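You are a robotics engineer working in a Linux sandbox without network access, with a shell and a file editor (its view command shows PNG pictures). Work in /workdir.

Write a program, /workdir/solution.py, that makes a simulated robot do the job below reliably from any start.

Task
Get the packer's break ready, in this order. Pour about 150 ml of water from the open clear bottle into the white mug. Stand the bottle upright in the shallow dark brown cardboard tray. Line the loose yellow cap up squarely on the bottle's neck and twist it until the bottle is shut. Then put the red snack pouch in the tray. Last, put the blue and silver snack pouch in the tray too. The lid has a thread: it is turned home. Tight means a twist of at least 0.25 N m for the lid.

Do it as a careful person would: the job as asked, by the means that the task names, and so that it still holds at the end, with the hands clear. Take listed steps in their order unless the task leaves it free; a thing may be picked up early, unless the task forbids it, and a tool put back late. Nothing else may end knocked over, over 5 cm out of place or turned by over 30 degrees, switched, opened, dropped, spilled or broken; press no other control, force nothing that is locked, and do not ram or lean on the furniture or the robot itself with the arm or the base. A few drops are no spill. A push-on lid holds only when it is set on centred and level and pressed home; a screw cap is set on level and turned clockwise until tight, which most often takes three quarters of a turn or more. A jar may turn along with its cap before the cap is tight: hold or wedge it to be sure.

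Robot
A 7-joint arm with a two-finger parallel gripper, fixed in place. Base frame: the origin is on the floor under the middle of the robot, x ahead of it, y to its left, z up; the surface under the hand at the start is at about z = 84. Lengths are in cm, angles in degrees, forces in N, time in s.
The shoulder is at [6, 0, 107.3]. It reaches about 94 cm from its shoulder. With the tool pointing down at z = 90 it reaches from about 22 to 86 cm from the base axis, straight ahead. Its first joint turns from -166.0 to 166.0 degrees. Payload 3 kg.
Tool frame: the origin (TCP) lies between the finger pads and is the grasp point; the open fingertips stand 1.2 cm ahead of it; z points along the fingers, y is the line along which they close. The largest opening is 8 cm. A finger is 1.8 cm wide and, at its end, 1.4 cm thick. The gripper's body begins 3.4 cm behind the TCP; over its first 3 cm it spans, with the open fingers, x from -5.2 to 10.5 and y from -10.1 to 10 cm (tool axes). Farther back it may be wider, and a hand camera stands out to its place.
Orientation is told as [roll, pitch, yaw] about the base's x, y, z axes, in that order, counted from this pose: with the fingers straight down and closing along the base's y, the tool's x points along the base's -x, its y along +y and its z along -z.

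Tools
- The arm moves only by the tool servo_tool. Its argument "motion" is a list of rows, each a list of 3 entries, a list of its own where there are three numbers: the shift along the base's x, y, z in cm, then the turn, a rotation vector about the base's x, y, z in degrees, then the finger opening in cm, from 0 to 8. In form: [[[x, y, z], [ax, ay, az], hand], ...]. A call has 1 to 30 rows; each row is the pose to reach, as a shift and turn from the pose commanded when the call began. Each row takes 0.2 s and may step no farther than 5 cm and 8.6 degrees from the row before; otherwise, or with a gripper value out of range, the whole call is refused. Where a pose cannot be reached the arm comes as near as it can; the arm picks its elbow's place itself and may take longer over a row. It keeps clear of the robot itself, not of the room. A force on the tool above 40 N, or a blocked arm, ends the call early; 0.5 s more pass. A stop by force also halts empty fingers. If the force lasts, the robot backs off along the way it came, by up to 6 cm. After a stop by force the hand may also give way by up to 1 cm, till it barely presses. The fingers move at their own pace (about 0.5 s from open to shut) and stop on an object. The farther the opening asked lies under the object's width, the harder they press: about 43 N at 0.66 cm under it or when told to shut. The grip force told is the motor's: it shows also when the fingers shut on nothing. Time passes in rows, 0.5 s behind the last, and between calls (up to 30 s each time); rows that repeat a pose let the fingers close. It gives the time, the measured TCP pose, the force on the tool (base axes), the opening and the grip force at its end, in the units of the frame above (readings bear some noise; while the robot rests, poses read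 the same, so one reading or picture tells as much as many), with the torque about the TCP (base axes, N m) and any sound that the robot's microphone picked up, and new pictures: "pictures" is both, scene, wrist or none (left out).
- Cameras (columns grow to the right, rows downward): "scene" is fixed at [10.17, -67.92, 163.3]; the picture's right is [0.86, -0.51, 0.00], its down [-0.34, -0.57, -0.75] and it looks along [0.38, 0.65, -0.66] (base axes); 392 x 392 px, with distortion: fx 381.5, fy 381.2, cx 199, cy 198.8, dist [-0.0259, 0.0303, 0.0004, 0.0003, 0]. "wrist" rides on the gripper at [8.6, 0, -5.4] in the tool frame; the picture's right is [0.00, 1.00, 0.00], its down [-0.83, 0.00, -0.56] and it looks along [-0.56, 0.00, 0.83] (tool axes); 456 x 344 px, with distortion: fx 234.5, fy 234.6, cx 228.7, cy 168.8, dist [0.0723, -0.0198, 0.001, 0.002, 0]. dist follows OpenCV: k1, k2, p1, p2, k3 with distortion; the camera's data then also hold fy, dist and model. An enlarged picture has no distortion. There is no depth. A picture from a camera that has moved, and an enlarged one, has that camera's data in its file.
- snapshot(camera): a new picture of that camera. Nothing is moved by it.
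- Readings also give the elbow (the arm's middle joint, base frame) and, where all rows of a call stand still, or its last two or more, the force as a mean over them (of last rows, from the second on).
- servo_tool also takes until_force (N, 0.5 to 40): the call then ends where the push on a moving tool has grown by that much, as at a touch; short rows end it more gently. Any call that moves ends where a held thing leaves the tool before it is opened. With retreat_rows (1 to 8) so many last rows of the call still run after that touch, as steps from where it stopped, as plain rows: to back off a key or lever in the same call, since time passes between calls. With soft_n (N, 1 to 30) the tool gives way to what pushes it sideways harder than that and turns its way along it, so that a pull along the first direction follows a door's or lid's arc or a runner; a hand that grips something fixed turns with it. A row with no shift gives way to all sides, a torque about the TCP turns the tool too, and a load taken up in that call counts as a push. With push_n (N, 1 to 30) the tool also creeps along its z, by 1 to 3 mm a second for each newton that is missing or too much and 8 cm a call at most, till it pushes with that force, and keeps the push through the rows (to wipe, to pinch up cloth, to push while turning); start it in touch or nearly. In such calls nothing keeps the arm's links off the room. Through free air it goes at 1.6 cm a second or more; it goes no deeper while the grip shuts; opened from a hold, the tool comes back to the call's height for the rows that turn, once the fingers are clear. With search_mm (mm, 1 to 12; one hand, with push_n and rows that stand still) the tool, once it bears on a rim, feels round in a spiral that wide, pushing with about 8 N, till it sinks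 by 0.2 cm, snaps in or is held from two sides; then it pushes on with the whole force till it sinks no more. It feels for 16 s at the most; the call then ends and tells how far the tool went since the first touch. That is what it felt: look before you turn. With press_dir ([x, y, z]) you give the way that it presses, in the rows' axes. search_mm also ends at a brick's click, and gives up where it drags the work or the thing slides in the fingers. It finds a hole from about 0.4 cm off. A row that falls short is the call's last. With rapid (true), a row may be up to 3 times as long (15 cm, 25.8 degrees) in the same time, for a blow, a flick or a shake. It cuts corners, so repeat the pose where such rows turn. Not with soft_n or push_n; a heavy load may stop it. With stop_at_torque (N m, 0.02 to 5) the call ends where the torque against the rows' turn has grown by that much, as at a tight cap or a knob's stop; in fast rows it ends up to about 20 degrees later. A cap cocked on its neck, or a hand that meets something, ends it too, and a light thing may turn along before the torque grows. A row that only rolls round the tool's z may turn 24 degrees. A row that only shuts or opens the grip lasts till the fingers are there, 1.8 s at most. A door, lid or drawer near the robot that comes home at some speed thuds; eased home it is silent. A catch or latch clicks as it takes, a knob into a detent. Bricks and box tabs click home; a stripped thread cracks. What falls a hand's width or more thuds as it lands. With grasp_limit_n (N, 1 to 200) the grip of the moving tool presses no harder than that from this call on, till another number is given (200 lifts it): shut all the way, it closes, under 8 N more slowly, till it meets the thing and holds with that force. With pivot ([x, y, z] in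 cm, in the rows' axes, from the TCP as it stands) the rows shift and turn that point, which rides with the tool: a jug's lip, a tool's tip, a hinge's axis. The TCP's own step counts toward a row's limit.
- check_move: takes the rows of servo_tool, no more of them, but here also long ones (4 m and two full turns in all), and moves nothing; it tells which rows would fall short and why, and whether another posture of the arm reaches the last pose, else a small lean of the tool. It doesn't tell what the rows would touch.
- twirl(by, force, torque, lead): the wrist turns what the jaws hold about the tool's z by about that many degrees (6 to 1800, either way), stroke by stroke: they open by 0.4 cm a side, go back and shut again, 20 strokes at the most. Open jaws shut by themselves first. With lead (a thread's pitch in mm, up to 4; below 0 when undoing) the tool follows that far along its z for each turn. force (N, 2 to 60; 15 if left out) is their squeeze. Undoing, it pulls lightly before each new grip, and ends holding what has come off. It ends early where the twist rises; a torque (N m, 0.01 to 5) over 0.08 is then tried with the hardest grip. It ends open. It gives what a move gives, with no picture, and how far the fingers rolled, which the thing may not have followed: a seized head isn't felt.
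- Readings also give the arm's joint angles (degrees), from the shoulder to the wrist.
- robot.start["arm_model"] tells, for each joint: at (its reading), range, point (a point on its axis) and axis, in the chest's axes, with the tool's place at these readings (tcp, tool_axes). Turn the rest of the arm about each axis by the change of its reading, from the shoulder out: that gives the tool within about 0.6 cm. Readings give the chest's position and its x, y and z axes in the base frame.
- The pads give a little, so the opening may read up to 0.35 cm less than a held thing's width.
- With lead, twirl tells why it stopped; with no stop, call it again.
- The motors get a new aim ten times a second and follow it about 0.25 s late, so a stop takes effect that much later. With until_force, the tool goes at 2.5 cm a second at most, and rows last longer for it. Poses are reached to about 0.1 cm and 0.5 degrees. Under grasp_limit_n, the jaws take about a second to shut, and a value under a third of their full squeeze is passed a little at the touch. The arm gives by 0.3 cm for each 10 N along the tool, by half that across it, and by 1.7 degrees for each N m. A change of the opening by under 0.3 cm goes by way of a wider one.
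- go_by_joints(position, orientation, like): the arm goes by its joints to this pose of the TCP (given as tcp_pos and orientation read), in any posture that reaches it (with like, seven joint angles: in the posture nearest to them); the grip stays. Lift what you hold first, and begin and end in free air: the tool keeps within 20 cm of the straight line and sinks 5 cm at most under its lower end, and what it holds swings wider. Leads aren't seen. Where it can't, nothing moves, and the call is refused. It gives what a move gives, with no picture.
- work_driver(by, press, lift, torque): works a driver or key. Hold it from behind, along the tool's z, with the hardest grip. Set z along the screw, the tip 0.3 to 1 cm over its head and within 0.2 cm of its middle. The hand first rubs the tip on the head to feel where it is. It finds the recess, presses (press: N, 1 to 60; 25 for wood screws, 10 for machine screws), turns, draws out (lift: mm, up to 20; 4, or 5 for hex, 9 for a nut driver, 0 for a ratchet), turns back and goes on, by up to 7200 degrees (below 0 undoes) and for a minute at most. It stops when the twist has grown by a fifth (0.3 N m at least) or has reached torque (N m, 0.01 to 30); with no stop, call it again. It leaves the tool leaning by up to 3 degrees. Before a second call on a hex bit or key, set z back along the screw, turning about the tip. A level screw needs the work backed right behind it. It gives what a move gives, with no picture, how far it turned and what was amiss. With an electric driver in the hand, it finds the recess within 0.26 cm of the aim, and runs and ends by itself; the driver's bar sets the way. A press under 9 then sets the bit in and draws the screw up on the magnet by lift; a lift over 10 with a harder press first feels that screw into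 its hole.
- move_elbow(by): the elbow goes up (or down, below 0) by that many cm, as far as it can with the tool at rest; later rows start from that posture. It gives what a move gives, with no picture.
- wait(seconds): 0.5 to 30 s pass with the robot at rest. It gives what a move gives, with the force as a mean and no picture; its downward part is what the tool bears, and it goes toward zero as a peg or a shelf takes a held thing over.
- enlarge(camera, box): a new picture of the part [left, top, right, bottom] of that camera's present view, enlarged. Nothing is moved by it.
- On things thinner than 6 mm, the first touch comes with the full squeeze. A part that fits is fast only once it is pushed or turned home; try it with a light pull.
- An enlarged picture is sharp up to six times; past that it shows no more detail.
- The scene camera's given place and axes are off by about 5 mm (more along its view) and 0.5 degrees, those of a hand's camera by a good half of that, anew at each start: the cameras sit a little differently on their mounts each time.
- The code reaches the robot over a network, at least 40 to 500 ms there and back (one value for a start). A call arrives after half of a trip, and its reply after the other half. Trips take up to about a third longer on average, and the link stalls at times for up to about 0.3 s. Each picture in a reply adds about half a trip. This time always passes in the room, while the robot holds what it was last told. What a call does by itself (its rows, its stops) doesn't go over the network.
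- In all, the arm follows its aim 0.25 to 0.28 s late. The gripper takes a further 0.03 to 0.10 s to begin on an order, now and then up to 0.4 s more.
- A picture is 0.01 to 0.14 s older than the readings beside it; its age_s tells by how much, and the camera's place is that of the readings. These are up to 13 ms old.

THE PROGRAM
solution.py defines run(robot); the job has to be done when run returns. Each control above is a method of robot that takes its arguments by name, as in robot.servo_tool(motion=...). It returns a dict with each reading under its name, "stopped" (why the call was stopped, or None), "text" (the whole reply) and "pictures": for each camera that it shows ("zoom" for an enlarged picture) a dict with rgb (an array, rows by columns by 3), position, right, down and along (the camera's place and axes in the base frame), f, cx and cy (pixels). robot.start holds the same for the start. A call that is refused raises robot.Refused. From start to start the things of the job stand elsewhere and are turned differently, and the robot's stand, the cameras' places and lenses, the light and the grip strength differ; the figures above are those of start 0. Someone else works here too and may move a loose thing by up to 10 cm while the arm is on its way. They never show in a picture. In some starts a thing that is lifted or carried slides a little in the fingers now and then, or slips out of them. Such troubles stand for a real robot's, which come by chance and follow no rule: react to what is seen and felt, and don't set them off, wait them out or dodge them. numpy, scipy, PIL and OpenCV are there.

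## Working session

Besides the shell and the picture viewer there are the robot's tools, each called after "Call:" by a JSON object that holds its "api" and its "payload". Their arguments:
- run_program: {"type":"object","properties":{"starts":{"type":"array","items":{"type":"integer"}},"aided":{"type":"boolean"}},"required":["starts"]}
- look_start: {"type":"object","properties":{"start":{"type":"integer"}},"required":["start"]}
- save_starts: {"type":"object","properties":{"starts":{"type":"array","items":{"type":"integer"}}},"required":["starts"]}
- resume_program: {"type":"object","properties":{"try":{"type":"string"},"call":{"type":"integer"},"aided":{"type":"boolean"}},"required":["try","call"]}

Start 0 reads:
clock: 0.0
tcp_pos: [44.32, 15.26, 127.17]
orientation: [0.0, 0.0, 0.0]
contact_force: [1.1, 0.5, 0.4]
torque: [0.02, 0.0, -0.01]
gripper_width: 8.0
grasp_force: 0.2
joint angles: [16.9, -25.1, 3.7, 114.8, 1.6, 90.3, 20.2]
elbow: [0.08, -1.37, 139.62]
chest position: [0.0, -0.01, 107.3]
chest axes: [[1.0, -0.0002, 0.0], [0.0002, 1.0, 0.0], [0.0, 0.0, 1.0]]
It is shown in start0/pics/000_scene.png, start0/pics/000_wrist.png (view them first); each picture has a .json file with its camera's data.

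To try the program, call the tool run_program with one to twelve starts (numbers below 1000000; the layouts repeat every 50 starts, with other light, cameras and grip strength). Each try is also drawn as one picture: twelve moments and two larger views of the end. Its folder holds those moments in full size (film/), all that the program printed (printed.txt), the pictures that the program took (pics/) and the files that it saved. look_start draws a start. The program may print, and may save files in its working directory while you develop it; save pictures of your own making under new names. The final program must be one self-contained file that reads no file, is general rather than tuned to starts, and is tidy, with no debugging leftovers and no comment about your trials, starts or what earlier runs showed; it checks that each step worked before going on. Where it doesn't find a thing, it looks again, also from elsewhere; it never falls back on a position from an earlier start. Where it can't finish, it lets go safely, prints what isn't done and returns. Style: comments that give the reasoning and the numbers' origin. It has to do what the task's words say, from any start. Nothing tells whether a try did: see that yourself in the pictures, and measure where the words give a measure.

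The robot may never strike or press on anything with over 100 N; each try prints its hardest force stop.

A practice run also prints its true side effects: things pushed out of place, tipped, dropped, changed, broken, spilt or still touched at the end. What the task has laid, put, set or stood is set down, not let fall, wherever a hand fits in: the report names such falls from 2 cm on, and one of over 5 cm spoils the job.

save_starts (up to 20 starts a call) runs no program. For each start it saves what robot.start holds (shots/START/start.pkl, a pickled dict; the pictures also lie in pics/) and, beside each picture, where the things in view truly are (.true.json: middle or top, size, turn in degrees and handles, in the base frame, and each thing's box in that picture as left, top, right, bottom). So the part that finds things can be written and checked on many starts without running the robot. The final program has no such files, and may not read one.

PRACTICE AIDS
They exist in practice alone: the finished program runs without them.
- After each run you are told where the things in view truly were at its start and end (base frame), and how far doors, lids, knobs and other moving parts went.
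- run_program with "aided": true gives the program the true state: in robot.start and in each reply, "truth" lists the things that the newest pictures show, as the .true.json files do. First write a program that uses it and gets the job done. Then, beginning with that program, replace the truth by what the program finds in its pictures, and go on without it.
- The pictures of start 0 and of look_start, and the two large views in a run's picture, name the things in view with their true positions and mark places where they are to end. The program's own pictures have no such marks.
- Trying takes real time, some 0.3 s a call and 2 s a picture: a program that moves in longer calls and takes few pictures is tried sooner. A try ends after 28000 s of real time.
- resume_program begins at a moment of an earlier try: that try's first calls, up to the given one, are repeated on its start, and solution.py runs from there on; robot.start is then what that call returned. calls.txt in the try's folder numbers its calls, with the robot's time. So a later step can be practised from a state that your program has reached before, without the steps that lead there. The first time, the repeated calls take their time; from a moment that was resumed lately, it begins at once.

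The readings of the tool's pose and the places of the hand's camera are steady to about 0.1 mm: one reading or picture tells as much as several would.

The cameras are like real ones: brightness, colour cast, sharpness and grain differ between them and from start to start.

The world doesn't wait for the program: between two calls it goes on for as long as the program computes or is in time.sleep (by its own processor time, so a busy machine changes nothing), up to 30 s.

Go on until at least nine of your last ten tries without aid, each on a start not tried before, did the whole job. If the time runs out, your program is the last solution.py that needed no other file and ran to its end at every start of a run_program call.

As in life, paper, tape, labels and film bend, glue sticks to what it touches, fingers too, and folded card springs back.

```bash
cd /workdir; ls -laR . | head -50; cat start0/pics/*.json; nproc; free -g; python3 -c "import sys,cv2,numpy,scipy;print(sys.version,cv2.__version__,numpy.__version__,scipy.__version__)"
```

```text
.:
total 16
drwxr-xr-x  4 agent agent 4096 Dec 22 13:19 .
drwxr-xr-x 22 root  root  4096 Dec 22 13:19 ..
drwxr-xr-x  2 agent agent 4096 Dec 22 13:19 pics
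drwxr-xr-x  3 agent agent 4096 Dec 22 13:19 start0

./pics:
total 8
drwxr-xr-x 2 agent agent 4096 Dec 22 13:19 .
drwxr-xr-x 4 agent agent 4096 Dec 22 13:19 ..

./start0:
total 12
drwxr-xr-x 3 agent agent 4096 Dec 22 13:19 .
drwxr-xr-x 4 agent agent 4096 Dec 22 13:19 ..
drwxr-xr-x 2 agent agent 4096 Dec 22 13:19 pics

./start0/pics:
total 408
drwxr-xr-x 2 agent agent   4096 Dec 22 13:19 .
drwxr-xr-x 3 agent agent   4096 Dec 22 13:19 ..
-rw-r--r-- 1 agent agent    274 Jan  1  1970 000_scene.json
-rw-r--r-- 1 agent agent 212112 Jan  1  1970 000_scene.png
-rw-r--r-- 1 agent agent    270 Jan  1  1970 000_wrist.json
-rw-r--r-- 1 agent agent 187627 Jan  1  1970 000_wrist.png
{"position": [10.17, -67.92, 163.3], "right": [0.8618, -0.5073, 0.0], "down": [-0.3354, -0.5697, -0.7503], "along": [0.3806, 0.6466, -0.6611], "f": 381.5, "cx": 199.0, "cy": 198.8, "fy": 381.2, "dist": [-0.0259, 0.0303, 0.0004, 0.0003, 0], "model": "radial", "age_s": 0.046}{"position": [35.7, 15.22, 132.56], "right": [0.0006, 1.0, -0.0001], "down": [0.8279, -0.0005, 0.5609], "along": [0.5609, -0.0004, -0.8279], "f": 234.5, "cx": 228.7, "cy": 168.8, "fy": 234.6, "dist": [0.0723, -0.0198, 0.001, 0.002, 0], "model": "radial", "age_s": 0.025}2
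               total        used        free      shared  buff/cache   available
Mem:               3           0           3           0           0           3
Swap:              0           0           0
3.13.15 (main, Aug  5 2026, 12:25:43) [GCC 15.3.0] 4.12.0 2.3.5 1.16.1
```

View /workdir/start0/pics/000_scene.png

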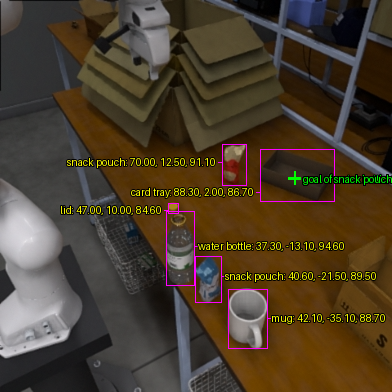

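View /workdir/start0/pics/000_wrist.png

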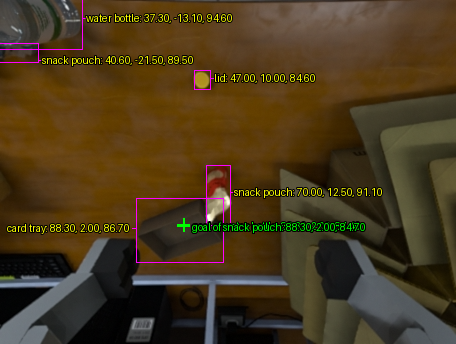

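Call:
{"api": "save_starts", "payload": {"starts": [0,1,2,3,4,5,6,7,8,9,10,11,12,13,14,15,16,17,18,19]}}

```text
shots/0: start.pkl, pics/000_scene.true.json, pics/000_wrist.true.json
shots/1: start.pkl, pics/000_scene.true.json, pics/000_wrist.true.json
shots/2: start.pkl, pics/000_scene.true.json, pics/000_wrist.true.json
shots/3: start.pkl, pics/000_scene.true.json, pics/000_wrist.true.json
shots/4: start.pkl, pics/000_scene.true.json, pics/000_wrist.true.json
shots/5: start.pkl, pics/000_scene.true.json, pics/000_wrist.true.json
shots/6: start.pkl, pics/000_scene.true.json, pics/000_wrist.true.json
shots/7: start.pkl, pics/000_scene.true.json, pics/000_wrist.true.json
shots/8: start.pkl, pics/000_scene.true.json, pics/000_wrist.true.json
shots/9: start.pkl, pics/000_scene.true.json, pics/000_wrist.true.json
shots/10: start.pkl, pics/000_scene.true.json, pics/000_wrist.true.json
shots/11: start.pkl, pics/000_scene.true.json, pics/000_wrist.true.json
shots/12: start.pkl, pics/000_scene.true.json, pics/000_wrist.true.json
shots/13: start.pkl, pics/000_scene.true.json, pics/000_wrist.true.json
shots/14: start.pkl, pics/000_scene.true.json, pics/000_wrist.true.json
shots/15: start.pkl, pics/000_scene.true.json, pics/000_wrist.true.json
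shots/16: start.pkl, pics/000_scene.true.json, pics/000_wrist.true.json
shots/17: start.pkl, pics/000_scene.true.json, pics/000_wrist.true.json
shots/18: start.pkl, pics/000_scene.true.json, pics/000_wrist.true.json
shots/19: start.pkl, pics/000_scene.true.json, pics/000_wrist.true.json
```

Call:
{"api": "look_start", "payload": {"start": 1}}

```text
clock: 0.0
tcp_pos: [40.89, -1.13, 121.6]
orientation: [0.0, 0.0, 0.1]
contact_force: [0.3, 0.1, -0.2]
torque: [0.01, -0.02, 0.0]
gripper_width: 7.99
grasp_force: 0.0
joint angles: [0.6, -37.8, -1.8, 132.6, -1.1, 85.2, -0.8]
elbow: [-6.75, -0.03, 137.14]
chest position: [0.01, -0.01, 107.29]
chest axes: [[1.0, 0.0004, 0.0], [-0.0004, 1.0, 0.0], [0.0, 0.0, 1.0]]
pictures: runs/002_start1/pics/000_scene.png, runs/002_start1/pics/000_wrist.png
```

```bash
cd /workdir; ls -R shots/0; cat shots/0/pics/000_scene.true.json; echo; cat shots/0/pics/000_wrist.true.json; python3 -c "
import pickle,numpy as np
d=pickle.load(open('shots/0/start.pkl','rb'))
def show(d,i=0):
    for k,v in d.items():
        if isinstance(v,dict): print(' '*i,k); show(v,i+2)
        elif isinstance(v,np.ndarray) and v.size>20: print(' '*i,k,v.shape,v.dtype)
        else: print(' '*i,k,repr(v))
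show(d)
"
```

```text
shots/0:
pics
start.pkl

shots/0/pics:
000_scene.json
000_scene.png
000_scene.true.json
000_wrist.json
000_wrist.png
000_wrist.true.json
{"time_s": 0.0, "things": [{"name": "water bottle", "centre": [37.3, -13.1, 94.6], "size": [6.4, 6.4, 21.3], "yaw": -179.0, "tilt": 0, "foot_top_z": [84.0, 105.3], "box": [166, 211, 194, 285]}, {"name": "mug", "centre": [42.1, -35.1, 88.7], "size": [11.6, 7.8, 9.5], "yaw": -106.0, "tilt": 0, "foot_top_z": [84.0, 93.5], "handles": [[40.6, -40.3, 89.5]], "box": [228, 289, 267, 348]}, {"name": "card tray inside", "top": [88.3, 2.0, 84.4], "size": [18.2, 11.2], "yaw": -63.0}, {"name": "snack pouch", "centre": [70.0, 12.5, 91.1], "size": [6.3, 5.1, 14.1], "yaw": 124.0, "tilt": 0, "foot_top_z": [84.0, 98.1], "box": [222, 144, 246, 185]}, {"name": "card tray", "centre": [88.3, 2.0, 86.7], "size": [20.0, 13.0, 5.5], "yaw": -63.0, "tilt": 0, "foot_top_z": [84.0, 89.5], "box": [260, 149, 334, 201]}, {"name": "snack pouch", "centre": [40.6, -21.5, 89.5], "size": [6.4, 4.9, 11.0], "yaw": -155.0, "tilt": 0, "foot_top_z": [84.0, 95.0], "box": [195, 256, 221, 302]}, {"name": "lid", "centre": [47.0, 10.0, 84.6], "size": [3.2, 3.2, 1.3], "yaw": -90.0, "tilt": 0, "foot_top_z": [84.0, 85.3], "box": [168, 203, 178, 213]}]}
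{"time_s": 0.0, "things": [{"name": "water bottle", "centre": [37.3, -13.1, 94.6], "size": [6.4, 6.4, 21.3], "yaw": -179.0, "tilt": 0, "foot_top_z": [84.0, 105.3], "box": [-7, -11, 82, 49]}, {"name": "mug", "centre": [42.1, -35.1, 88.7], "size": [11.6, 7.8, 9.5], "yaw": -106.0, "tilt": 0, "foot_top_z": [84.0, 93.5], "handles": [[40.6, -40.3, 89.5]]}, {"name": "card tray inside", "top": [88.3, 2.0, 84.4], "size": [18.2, 11.2], "yaw": -63.0}, {"name": "snack pouch", "centre": [70.0, 12.5, 91.1], "size": [6.3, 5.1, 14.1], "yaw": 124.0, "tilt": 0, "foot_top_z": [84.0, 98.1], "box": [206, 165, 230, 225]}, {"name": "card tray", "centre": [88.3, 2.0, 86.7], "size": [20.0, 13.0, 5.5], "yaw": -63.0, "tilt": 0, "foot_top_z": [84.0, 89.5], "box": [136, 198, 223, 262]}, {"name": "snack pouch", "centre": [40.6, -21.5, 89.5], "size": [6.4, 4.9, 11.0], "yaw": -155.0, "tilt": 0, "foot_top_z": [84.0, 95.0], "box": [-6, 43, 38, 62]}, {"name": "lid", "centre": [47.0, 10.0, 84.6], "size": [3.2, 3.2, 1.3], "yaw": -90.0, "tilt": 0, "foot_top_z": [84.0, 85.3], "box": [194, 70, 210, 89]}]} stopped None
 text 'clock: 0.0\ntcp_pos: [44.32, 15.26, 127.17]\norientation: [0.0, 0.0, 0.0]\ncontact_force: [1.1, 0.5, 0.4]\ntorque: [0.02, 0.0, -0.01]\ngripper_width: 8.0\ngrasp_force: 0.2\njoint angles: [16.9, -25.1, 3.7, 114.8, 1.6, 90.3, 20.2]\nelbow: [0.08, -1.37, 139.62]\nchest position: [0.0, -0.01, 107.3]\nchest axes: [[1.0, -0.0002, 0.0], [0.0002, 1.0, 0.0], [0.0, 0.0, 1.0]]'
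 clock 0.0
 tcp_pos [44.32, 15.26, 127.17]
 orientation [0.0, 0.0, 0.0]
 contact_force [1.1, 0.5, 0.4]
 torque [0.02, 0.0, -0.01]
 gripper_width 8.0
 grasp_force 0.2
 joint angles [16.9, -25.1, 3.7, 114.8, 1.6, 90.3, 20.2]
 elbow [0.08, -1.37, 139.62]
 chest position [0.0, -0.01, 107.3]
 chest axes [[1.0, -0.0002, 0.0], [0.0002, 1.0, 0.0], [0.0, 0.0, 1.0]]
 pictures
   scene
     position array([ 10.17, -67.92, 163.3 ])
     right array([ 0.8618, -0.5073,  0.    ])
     down array([-0.3354, -0.5697, -0.7503])
     along array([ 0.3806,  0.6466, -0.6611])
     f 381.5
     cx 199.0
     cy 198.8
     fy 381.2
     dist array([-0.0259,  0.0303,  0.0004,  0.0003,  0.    ])
     model 'radial'
     age_s 0.046
     rgb (392, 392, 3) uint8
   wrist
     position array([ 35.7 ,  15.22, 132.56])
     right array([ 6.e-04,  1.e+00, -1.e-04])
     down array([ 8.279e-01, -5.000e-04,  5.609e-01])
     along array([ 5.609e-01, -4.000e-04, -8.279e-01])
     f 234.5
     cx 228.7
     cy 168.8
     fy 234.6
     dist array([ 0.0723, -0.0198,  0.001 ,  0.002 ,  0.    ])
     model 'radial'
     age_s 0.025
     rgb (344, 456, 3) uint8
 arm_model
   at [16.86, -25.15, 3.68, 114.79, 1.56, 90.33, 20.22]
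   range [[-164.0, 164.0], [-99.0, 99.0], [-164.0, 164.0], [6.0, 174.0], [-164.0, 164.0], [-33.0, 179.0], [-209.0, 119.0]]
   point [[6.0, 0.0, 0.0], [6.0, 0.0, 0.0], [-6.85, -3.89, 28.61], [0.13, -1.23, 32.1], [36.05, 12.23, 40.56], [36.05, 12.23, 40.56], [44.3, 15.27, 29.86]]
   axis [[0.0, 0.0, 1.0], [-0.29, 0.957, 0.0], [-0.4067, -0.1232, 0.9052], [-0.345, 0.9382, -0.0273], [0.9385, 0.3453, 0.0054], [-0.3453, 0.9385, -0.0001], [-0.0003, -0.0002, -1.0]]
   slides [False, False, False, False, False, False, False]
   tcp [44.3, 15.27, 19.86]
   tool_axes [[-1.0, 0.0003, 0.0003], [0.0003, 1.0, -0.0002], [-0.0003, -0.0002, -1.0]]
```

Call:
{"api": "save_starts", "payload": {"starts": [20,21,22,23,24,25,26,27,28,29,30,31,32,33,34,35,36,37,38,39]}}

```text
shots/20: start.pkl, pics/000_scene.true.json, pics/000_wrist.true.json
shots/21: start.pkl, pics/000_scene.true.json, pics/000_wrist.true.json
shots/22: start.pkl, pics/000_scene.true.json, pics/000_wrist.true.json
shots/23: start.pkl, pics/000_scene.true.json, pics/000_wrist.true.json
shots/24: start.pkl, pics/000_scene.true.json, pics/000_wrist.true.json
shots/25: start.pkl, pics/000_scene.true.json, pics/000_wrist.true.json
shots/26: start.pkl, pics/000_scene.true.json, pics/000_wrist.true.json
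shots/27: start.pkl, pics/000_scene.true.json, pics/000_wrist.true.json
shots/28: start.pkl, pics/000_scene.true.json, pics/000_wrist.true.json
shots/29: start.pkl, pics/000_scene.true.json, pics/000_wrist.true.json
shots/30: start.pkl, pics/000_scene.true.json, pics/000_wrist.true.json
shots/31: start.pkl, pics/000_scene.true.json, pics/000_wrist.true.json
shots/32: start.pkl, pics/000_scene.true.json, pics/000_wrist.true.json
shots/33: start.pkl, pics/000_scene.true.json, pics/000_wrist.true.json
shots/34: start.pkl, pics/000_scene.true.json, pics/000_wrist.true.json
shots/35: start.pkl, pics/000_scene.true.json, pics/000_wrist.true.json
shots/36: start.pkl, pics/000_scene.true.json, pics/000_wrist.true.json
shots/37: start.pkl, pics/000_scene.true.json, pics/000_wrist.true.json
shots/38: start.pkl, pics/000_scene.true.json, pics/000_wrist.true.json
shots/39: start.pkl, pics/000_scene.true.json, pics/000_wrist.true.json
```

```bash
cd /workdir; mkdir -p dev; cat > dev/common.py <<'E'
import pickle,json,numpy as np,cv2
def load(s):
    d=pickle.load(open(f'/workdir/shots/{s}/start.pkl','rb'))
    t=json.load(open(f'/workdir/shots/{s}/pics/000_scene.true.json'))['things']
    return d,t
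E
cd dev; python3 -c "
from common import *
for s in range(40):
    d,t=load(s)
    print(s,'tcp',d['tcp_pos'],'cam',d['pictures']['scene']['position'],d['pictures']['scene']['along'].round(2),d['pictures']['scene']['f'],d['pictures']['wrist']['f'], d['chest position'])
    for x in t: print('    ',x['name'],x.get('centre',x.get('top')),x['size'],x['yaw'],x.get('tilt'),x.get('foot_top_z'))
" > layouts.txt; head -100 layouts.txt
python3 -c "
from common import *
for k in range(2):
  for cam in ['scene','wrist']:
    ims=[load(s)[0]['pictures'][cam]['rgb'] for s in range(k*20,k*20+20)]
    g=np.vstack([np.hstack(ims[i*5:i*5+5]) for i in range(4)])
    cv2.imwrite(f'grid_{cam}{k}.png',g[...,::-1])
"
```

```text
0 tcp [44.32, 15.26, 127.17] cam [ 10.17 -67.92 163.3 ] [ 0.38  0.65 -0.66] 381.5 234.5 [0.0, -0.01, 107.3]
     water bottle [37.3, -13.1, 94.6] [6.4, 6.4, 21.3] -179.0 0 [84.0, 105.3]
     mug [42.1, -35.1, 88.7] [11.6, 7.8, 9.5] -106.0 0 [84.0, 93.5]
     card tray inside [88.3, 2.0, 84.4] [18.2, 11.2] -63.0 None None
     snack pouch [70.0, 12.5, 91.1] [6.3, 5.1, 14.1] 124.0 0 [84.0, 98.1]
     card tray [88.3, 2.0, 86.7] [20.0, 13.0, 5.5] -63.0 0 [84.0, 89.5]
     snack pouch [40.6, -21.5, 89.5] [6.4, 4.9, 11.0] -155.0 0 [84.0, 95.0]
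     lid [47.0, 10.0, 84.6] [3.2, 3.2, 1.3] -90.0 0 [84.0, 85.3]
1 tcp [40.89, -1.13, 121.6] cam [ 12.11 106.12 154.13] [ 0.38 -0.75 -0.54] 322.9 234.5 [0.01, -0.01, 107.29]
     water bottle [31.7, 22.5, 94.6] [6.4, 6.4, 21.3] 96.0 0 [84.0, 105.3]
     mug [28.2, 33.8, 88.7] [11.6, 7.8, 9.5] -129.0 0 [84.0, 93.5]
     card tray inside [70.3, 59.9, 84.4] [18.2, 11.2] 100.0 None None
     snack pouch [45.3, 42.5, 91.1] [6.3, 5.1, 14.1] 80.0 0 [84.0, 98.1]
     card tray [70.3, 59.9, 86.7] [20.0, 13.0, 5.5] 100.0 0 [84.0, 89.5]
     snack pouch [44.4, 28.2, 89.5] [6.4, 4.9, 11.0] 132.0 0 [84.0, 95.0]Traceback (most recent call last):
  File "<string>", line 6, in <module>
    for x in t: print('    ',x['name'],x.get('centre',x.get('top')),x['size'],x['yaw'],x.get('tilt'),x.get('foot_top_z'))
                                                                    ~^^^^^^^^
KeyError: 'size'
```

View /workdir/dev/grid_scene0.png

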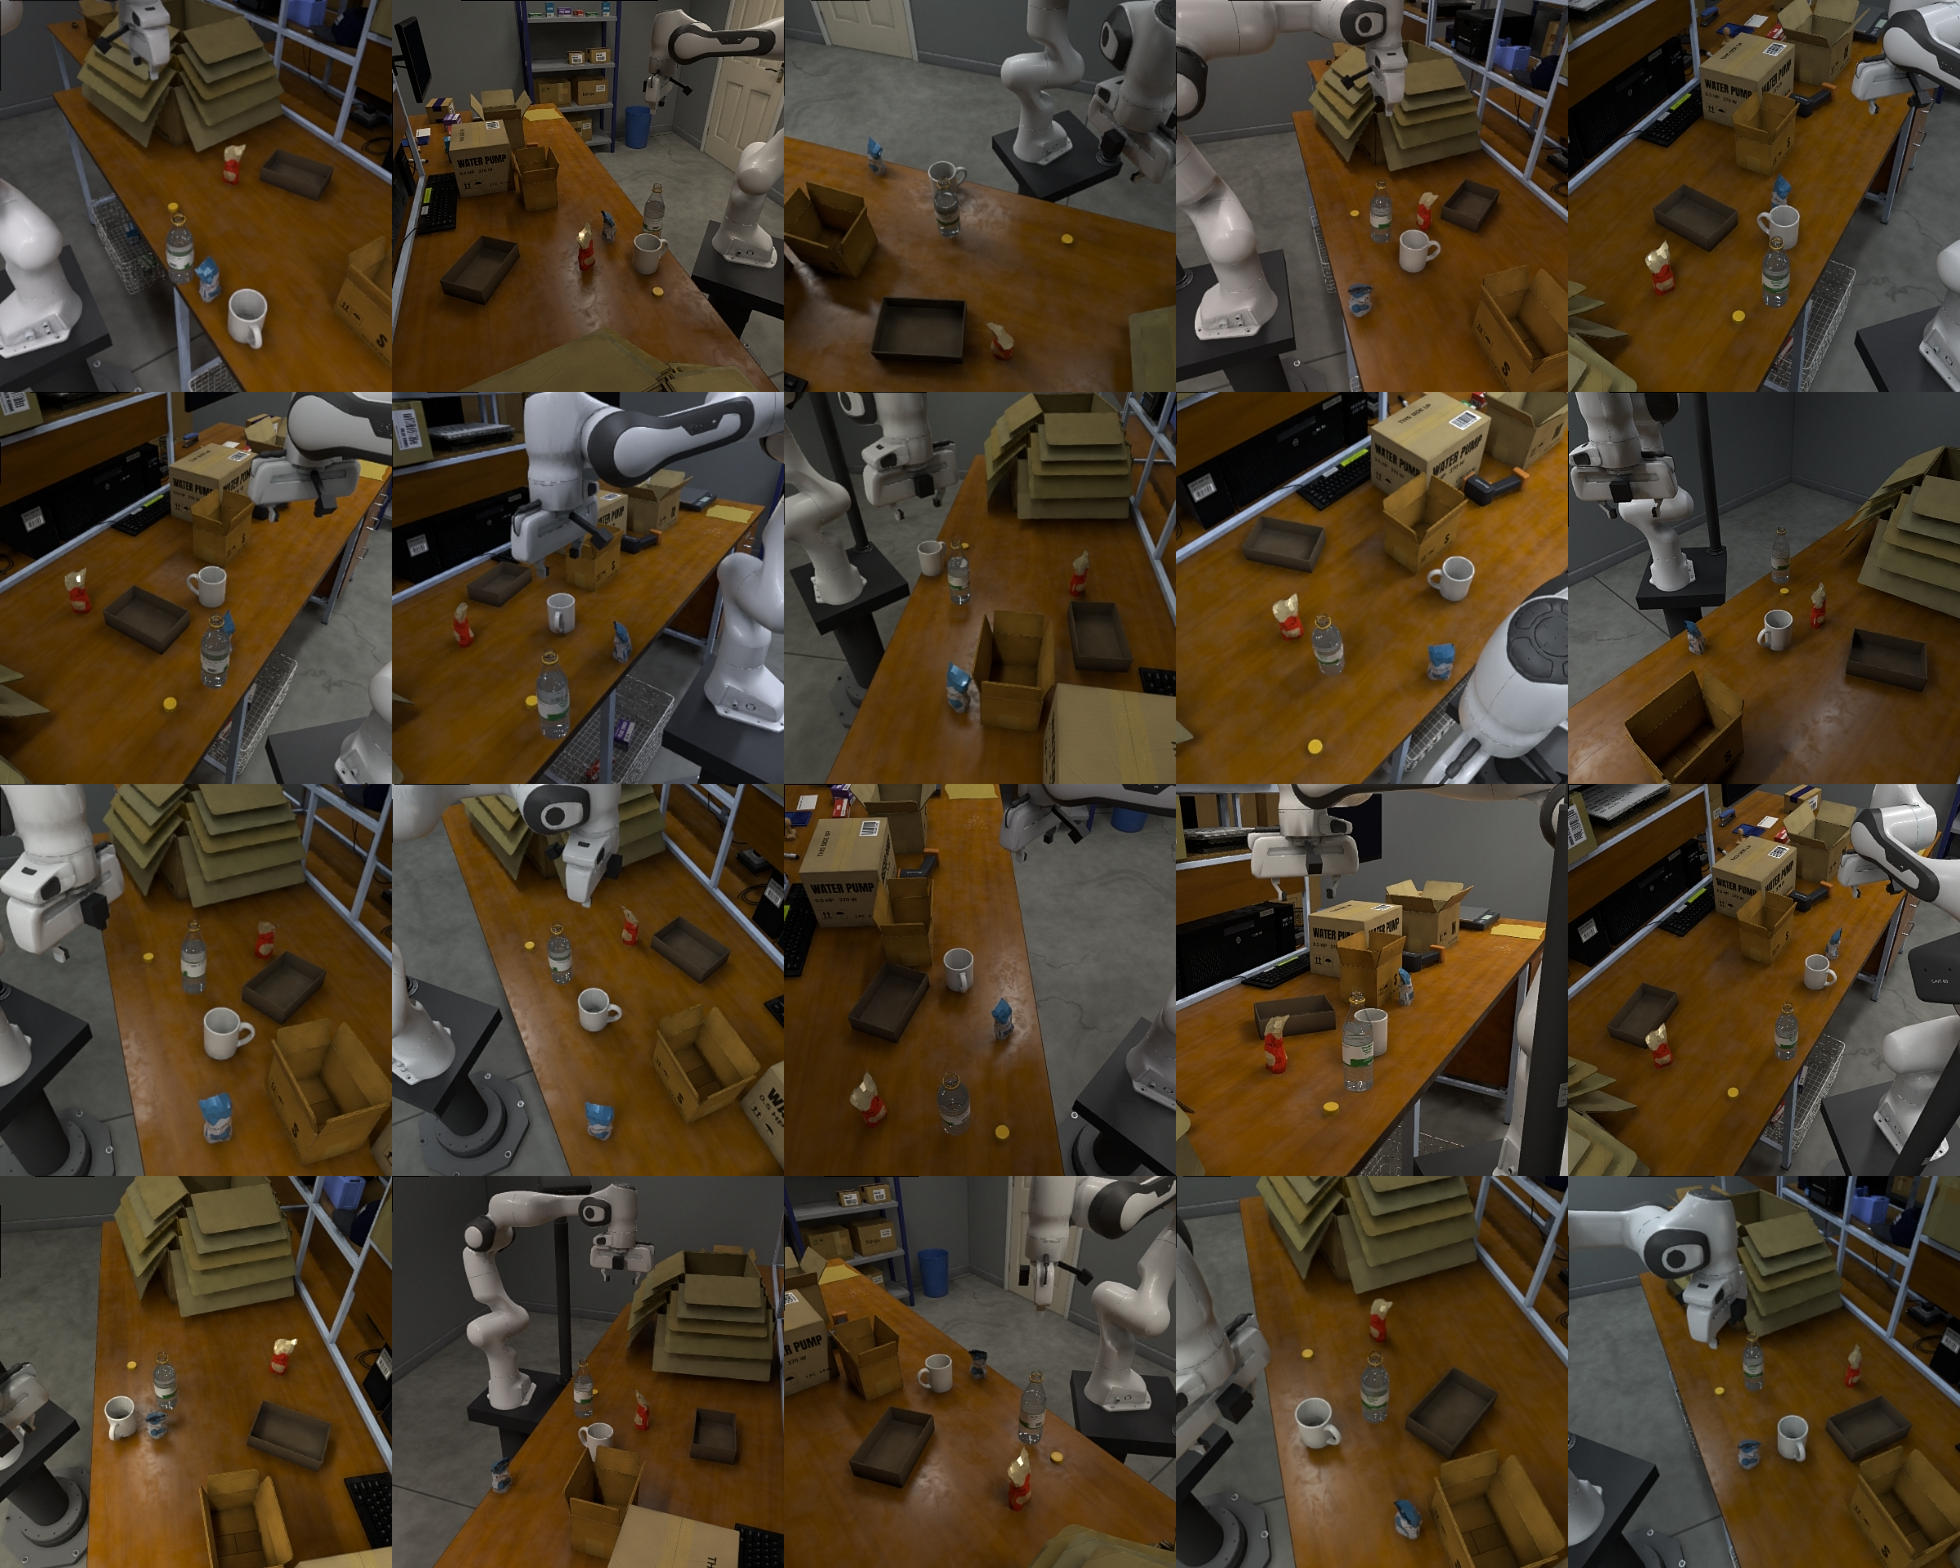

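```bash
cd /workdir/dev; cat >> common.py <<'E'
def truth(s):
    o={}
    for cam in ('scene','wrist'):
        for x in json.load(open(f'/workdir/shots/{s}/pics/000_{cam}.true.json'))['things']:
            n=x['name']
            if n=='snack pouch': n='red' if x['size'][2]>13 else 'blue'
            o[n]=x
    return o
E
python3 -c "
from common import *
names=set();sizes={}
for s in range(40):
    d,_=load(s);t=truth(s)
    names|=set(t)
    for k,v in t.items(): sizes.setdefault(k,set()).add(str(v.get('size'))+str(v.get('foot_top_z')))
    f=lambda n:(('%s(%3.0f,%3.0f|r%2.0f|%4.0f)'%(n[:4],*t[n]['centre'][:2],np.hypot(t[n]['centre'][0]-6,t[n]['centre'][1]),t[n]['yaw'])) if n in t else n+' none')
    print('%2d'%s,np.round(d['tcp_pos']),*[f(n) for n in ['water bottle','mug','card tray','lid','red','blue']])
print(names);print(sizes)
print(truth(1))
"
```

```text
 0 [ 44.  15. 127.] wate( 37,-13|r34|-179) mug( 42,-35|r50|-106) card( 88,  2|r82| -63) lid( 47, 10|r42| -90) red( 70, 12|r65| 124) blue( 41,-22|r41|-155)
 1 [ 41.  -1. 122.] wate( 32, 22|r34|  96) mug( 28, 34|r40|-129) card( 70, 60|r88| 100) lid none red( 45, 42|r58|  80) blue( 44, 28|r48| 132)
 2 [ 22.  49. 121.] wate( 50, 25|r51| 155) mug( 44, 12|r40| 177) card( 68, 50|r79| 150) lid( 23, 44|r47| -45) red( 53, 61|r77| 101) blue( 62, -6|r56| -70)
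 3 [ 50.  15. 125.] wate( 47,  8|r42|  40) mug( 54, -6|r49| -16) card( 81, 11|r76|  39) lid( 42, 20|r41| -90) red( 62,  9|r57|  95) blue( 35,-16|r33| -13)
 4 [ 37.  10. 127.] wate( 26, 41|r45|-105) mug( 44, 34|r51|  52) card( 57, 54|r74|  37) lid none red( 37, 66|r73| 104) blue( 55, 30|r57|  15)
 5 [ 37.  15. 122.] wate( 28, 32|r39| 127) mug( 56, 29|r58|  65) card( 49, 47|r64|-134) lid none red( 58, 65|r84|  75) blue( 37, 28|r42|   1)
 6 [ 36.  34. 120.] wate( 33, 42|r50| -93) mug( 54, 14|r50| 118) card( 86,  7|r81| 100) lid( 42, 40|r54| -90) red( 73, 34|r75| -28) blue( 33, 14|r31| 127)
 7 [ 49.  16. 121.] wate( 45, 27|r47|   0) mug( 26, 29|r36| 108) card( 81, 47|r89| -41) lid none red( 64, 59|r83| -89) blue( 74,  7|r68|-162)
 8 [ 12.  43. 123.] wate( 49, 40|r59|-156) mug( 44,  3|r38|  46) card( 86, 25|r84|  31) lid none red( 63, 41|r70|  59) blue( 30, 23|r33|  55)
 9 [ 53.   7. 128.] wate( 21, 43|r46| 136) mug( 54, 38|r61| -53) card( 63, 68|r89|-112) lid none red( 45, 53|r66| -43) blue( 54, 16|r50|  23)
10 [ 38.   8. 121.] wate( 40, 40|r53| 167) mug( 57, 26|r58|  27) card( 62, 50|r75|  76) lid none red( 51, 63|r77|  42) blue( 65,  6|r59|-127)
11 [ 44.  33. 121.] wate( 33, 33|r43| 176) mug( 49, 23|r49|   9) card( 66, 56|r82| -26) lid( 19, 40|r42| -45) red( 47, 55|r69| -30) blue( 60, -4|r54|-167)
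12 [ 48.   6. 126.] wate( 32, 49|r55| 150) mug( 58, 20|r56| 146) card( 67, 38|r71| 112) lid none red( 46, 59|r72|  96) blue( 39, 24|r41| 104)
13 [ 36.  37. 125.] wate( 30, 29|r38| -65) mug( 44, 23|r45| 126) card( 66, 38|r70|  92) lid( 23, 37|r40| -45) red( 43, 45|r58|  27) blue( 72,  3|r66| 155)
14 [ 41.   3. 128.] wate( 29, 29|r37| -68) mug( 52, 10|r48|-141) card( 53, 69|r83| -37) lid none red( 35, 65|r71| 102) blue( 66, -0|r60| -33)
15 [ 44.  -2. 122.] wate( 41, 40|r53|  93) mug( 37, 24|r40| -66) card( 76, 50|r86|  13) lid none red( 62, 71|r91|-167) blue( 45, 31|r50|  49)
16 [  3.  45. 129.] wate( 18, 38|r39| 161) mug( 37, 48|r57|-104) card( 19, 82|r83|   3) lid(  5, 37|r37|   0) red( 18, 58|r60|  43) blue( 59, 28|r60| 149)
17 [ 34.  23. 118.] wate( 33, 33|r43|  96) mug( 63, 16|r59|  41) card( 67, 42|r74| -99) lid( 26, 40|r45| -45) red( 35, 53|r60|  54) blue( 50,  7|r45| 170)
18 [ 44.   8. 119.] wate( 51, 40|r60|  17) mug( 44, 27|r47| -10) card( 68, 48|r78|-102) lid none red( 40, 63|r72| 157) blue( 71, 19|r67| -30)
19 [ 36.  37. 119.] wate( 35, 55|r62|  16) mug( 56, 34|r60| -50) card( 73, 48|r83|-132) lid( 26, 47|r51| -45) red( 65, 68|r90|-105) blue( 46, 28|r48|  27)
20 [ 33.  27. 124.] wate( 26, 38|r43| 155) mug( 41, 24|r42| 164) card( 63, 65|r86| 175) lid none red( 20, 65|r66|  52) blue( 48, 14|r44| -66)
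21 [ 14.  38. 119.] wate( 36, 46|r56| 168) mug( 56, 26|r57|  -6) card( 67, 61|r87| 120) lid( 23, 44|r47| -45) red( 50, 49|r66|  44) blue( 68, 12|r63|-166)
22 [ 34. -25. 120.] wate( 52,  2|r46|  66) mug( 40, -6|r34|  94) card( 79, -1|r73|-113) lid none red( 58, 16|r54|-112) blue( 50,-40|r60|-153)
23 [ 22.  41. 122.] wate( 46, 37|r54| -55) mug( 49,  8|r44| -55) card( 59, 54|r76|  90) lid( 23, 44|r47| -45) red( 40, 62|r71| -72) blue( 56, 16|r52|-151)
24 [ 25.  32. 127.] wate( 37, 46|r56|  44) mug( 57, 28|r58|-105) card( 57, 64|r82| 137) lid( 30, 44|r50| -45) red( 41, 58|r68|  21) blue( 71, 18|r68| 104)
25 [ 49.  18. 127.] wate( 42, 40|r54|  15) mug( 50, 30|r53|  80) card( 70, 39|r75|-132) lid none red( 41, 52|r62|  17) blue( 30, 33|r40|  60)
26 [ 51.   8. 119.] wate( 28, 50|r55| -74) mug( 42, 28|r46|  -3) card( 69, 48|r80|  92) lid none red( 53, 67|r82|-125) blue( 47, 11|r43|-106)
27 [ 43.  19. 129.] wate( 35, 26|r39| -47) mug( 44, 15|r41|-177) card( 79, 41|r84|   6) lid none red( 47, 65|r76| -54) blue( 67, -3|r61|  17)
28 [ 14.  51. 120.] wate( 26, 26|r33|  49) mug( 32, 39|r47|  28) card( 59, 63|r82| 143) lid( 16, 44|r45| -45) red( 25, 56|r59| -67) blue( 52, 16|r48|  82)
29 [ 23.  45. 121.] wate( 36, 41|r50| 144) mug( 26, 27|r33| 161) card( 49, 52|r68|  32) lid( 16, 44|r45| -45) red( 44, 69|r79|  32) blue( 54,  6|r48| -48)
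30 [ 32.  37. 125.] wate(  7, 42|r42|  29) mug( 32, 26|r37|  -4) card( 44, 50|r63|-121) lid( 16, 44|r45| -45) red( 30, 59|r63| -63) blue( 50,  8|r45|  79)
31 [ 54.   9. 126.] wate( 31, 30|r39| 168) mug( 48, 16|r44|-130) card( 42, 50|r61|  45) lid none red( 38, 66|r74|-147) blue( 60,  9|r55| 169)
32 [ 44.   6. 119.] wate( 41, 20|r40|  82) mug( 56,-20|r54|-174) card( 83, 33|r83|  44) lid( 37,  8|r32| -45) red( 54, 27|r55|  81) blue( 78,-39|r82| 111)
33 [ 48.   5. 122.] wate( 44, 27|r47| -85) mug( 70, 14|r66| -47) card( 70, 54|r84| 154) lid none red( 60, 68|r87| 113) blue( 54, 15|r50| 104)
34 [ 43.  -8. 119.] wate( 34, 14|r32| 144) mug( 54,-16|r51|  89) card( 77,  1|r71|-176) lid( 42, 15|r39| -90) red( 58, 16|r55|  68) blue( 33,-44|r52| -74)
35 [ 22.  43. 120.] wate( 18, 37|r39| -29) mug( 26, 45|r50|  54) card( 59, 62|r82|  54) lid(  1, 51|r51| -45) red( 39, 74|r81|   9) blue( 37, 22|r38| -65)
36 [ -2.  49. 128.] wate( 23, 46|r49| -72) mug( 41, 38|r51| 158) card( 42, 71|r79|-168) lid none red( 14, 83|r83| 104) blue( 74, 44|r81| -19)
37 [ 41.  19. 124.] wate( 34, 50|r57| 155) mug( 51, 12|r47| -56) card( 78, 40|r82|  -4) lid none red( 49, 60|r74|  72) blue( 40, 25|r42|  17)
38 [ 45.  28. 127.] wate( 31, 50|r56| -87) mug( 32, 25|r36|-124) card( 75, 46|r83|-164) lid none red( 41, 66|r74|  70) blue( 53,  6|r47|  36)
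39 [ 38.   8. 123.] wate( 40, 34|r48|  29) mug( 60, 23|r59|  32) card( 70, 42|r77| -94) lid none red( 55, 72|r87|-155) blue( 50, 15|r47|  60)
{'wide carton right flap', 'blue', 'lid', 'ochre carton right flap', 'card tray inside', 'small carton right flap', 'card tray', 'water bottle', 'mug', 'small carton', 'small carton back flap', 'large carton right flap', 'tall carton right flap', 'small carton front flap', 'huge carton right flap', 'small carton left flap', 'red'}
{'water bottle': {'[6.4, 6.4, 21.3][84.0, 105.3]'}, 'mug': {'[11.6, 7.8, 9.5][84.0, 93.5]'}, 'card tray inside': {'[18.2, 11.2]None'}, 'red': {'[6.3, 5.1, 14.1][84.0, 98.1]'}, 'card tray': {'[20.0, 13.0, 5.5][84.0, 89.5]'}, 'blue': {'[6.4, 4.9, 11.0][84.0, 95.0]'}, 'lid': {'[3.2, 3.2, 1.3][84.0, 85.3]'}, 'small carton front flap': {'NoneNone'}, 'ochre carton right flap': {'NoneNone'}, 'small carton left flap': {'NoneNone'}, 'small carton back flap': {'NoneNone'}, 'small carton right flap': {'NoneNone'}, 'small carton': {'[17.0, 12.5, 12.5][84.0, 96.5]'}, 'large carton right flap': {'NoneNone'}, 'tall carton right flap': {'NoneNone'}, 'wide carton right flap': {'NoneNone'}, 'huge carton right flap': {'NoneNone'}}
{'water bottle': {'name': 'water bottle', 'centre': [31.7, 22.5, 94.6], 'size': [6.4, 6.4, 21.3], 'yaw': 96.0, 'tilt': 0, 'foot_top_z': [84.0, 105.3], 'box': [370, -12, 468, 35]}, 'mug': {'name': 'mug', 'centre': [28.2, 33.8, 88.7], 'size': [11.6, 7.8, 9.5], 'yaw': -129.0, 'tilt': 0, 'foot_top_z': [84.0, 93.5], 'handles': [[24.9, 29.6, 89.5]]}, 'card tray inside': {'name': 'card tray inside', 'top': [70.3, 59.9, 84.4], 'size': [18.2, 11.2], 'yaw': 100.0}, 'red': {'name': 'snack pouch', 'centre': [45.3, 42.5, 91.1], 'size': [6.3, 5.1, 14.1], 'yaw': 80.0, 'tilt': 0, 'foot_top_z': [84.0, 98.1]}, 'card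 tray': {'name': 'card tray', 'centre': [70.3, 59.9, 86.7], 'size': [20.0, 13.0, 5.5], 'yaw': 100.0, 'tilt': 0, 'foot_top_z': [84.0, 89.5], 'box': [438, 185, 466, 244]}, 'blue': {'name': 'snack pouch', 'centre': [44.4, 28.2, 89.5], 'size': [6.4, 4.9, 11.0], 'yaw': 132.0, 'tilt': 0, 'foot_top_z': [84.0, 95.0], 'box': [377, 74, 466, 132]}, 'small carton front flap': {'name': 'small carton front flap', 'centre': [75.1, 13.6, 99.5], 'handles': [[74.8, 13.3, 101.3]], 'moves': 'turns', 'axis': [0.71, -0.71, 0.0], 'pivot': [75.5, 14.0, 96.5], 'now': 104.0, 'shut_open': [0.0, 110.0], 'box': [270, 250, 326, 300]}}
```

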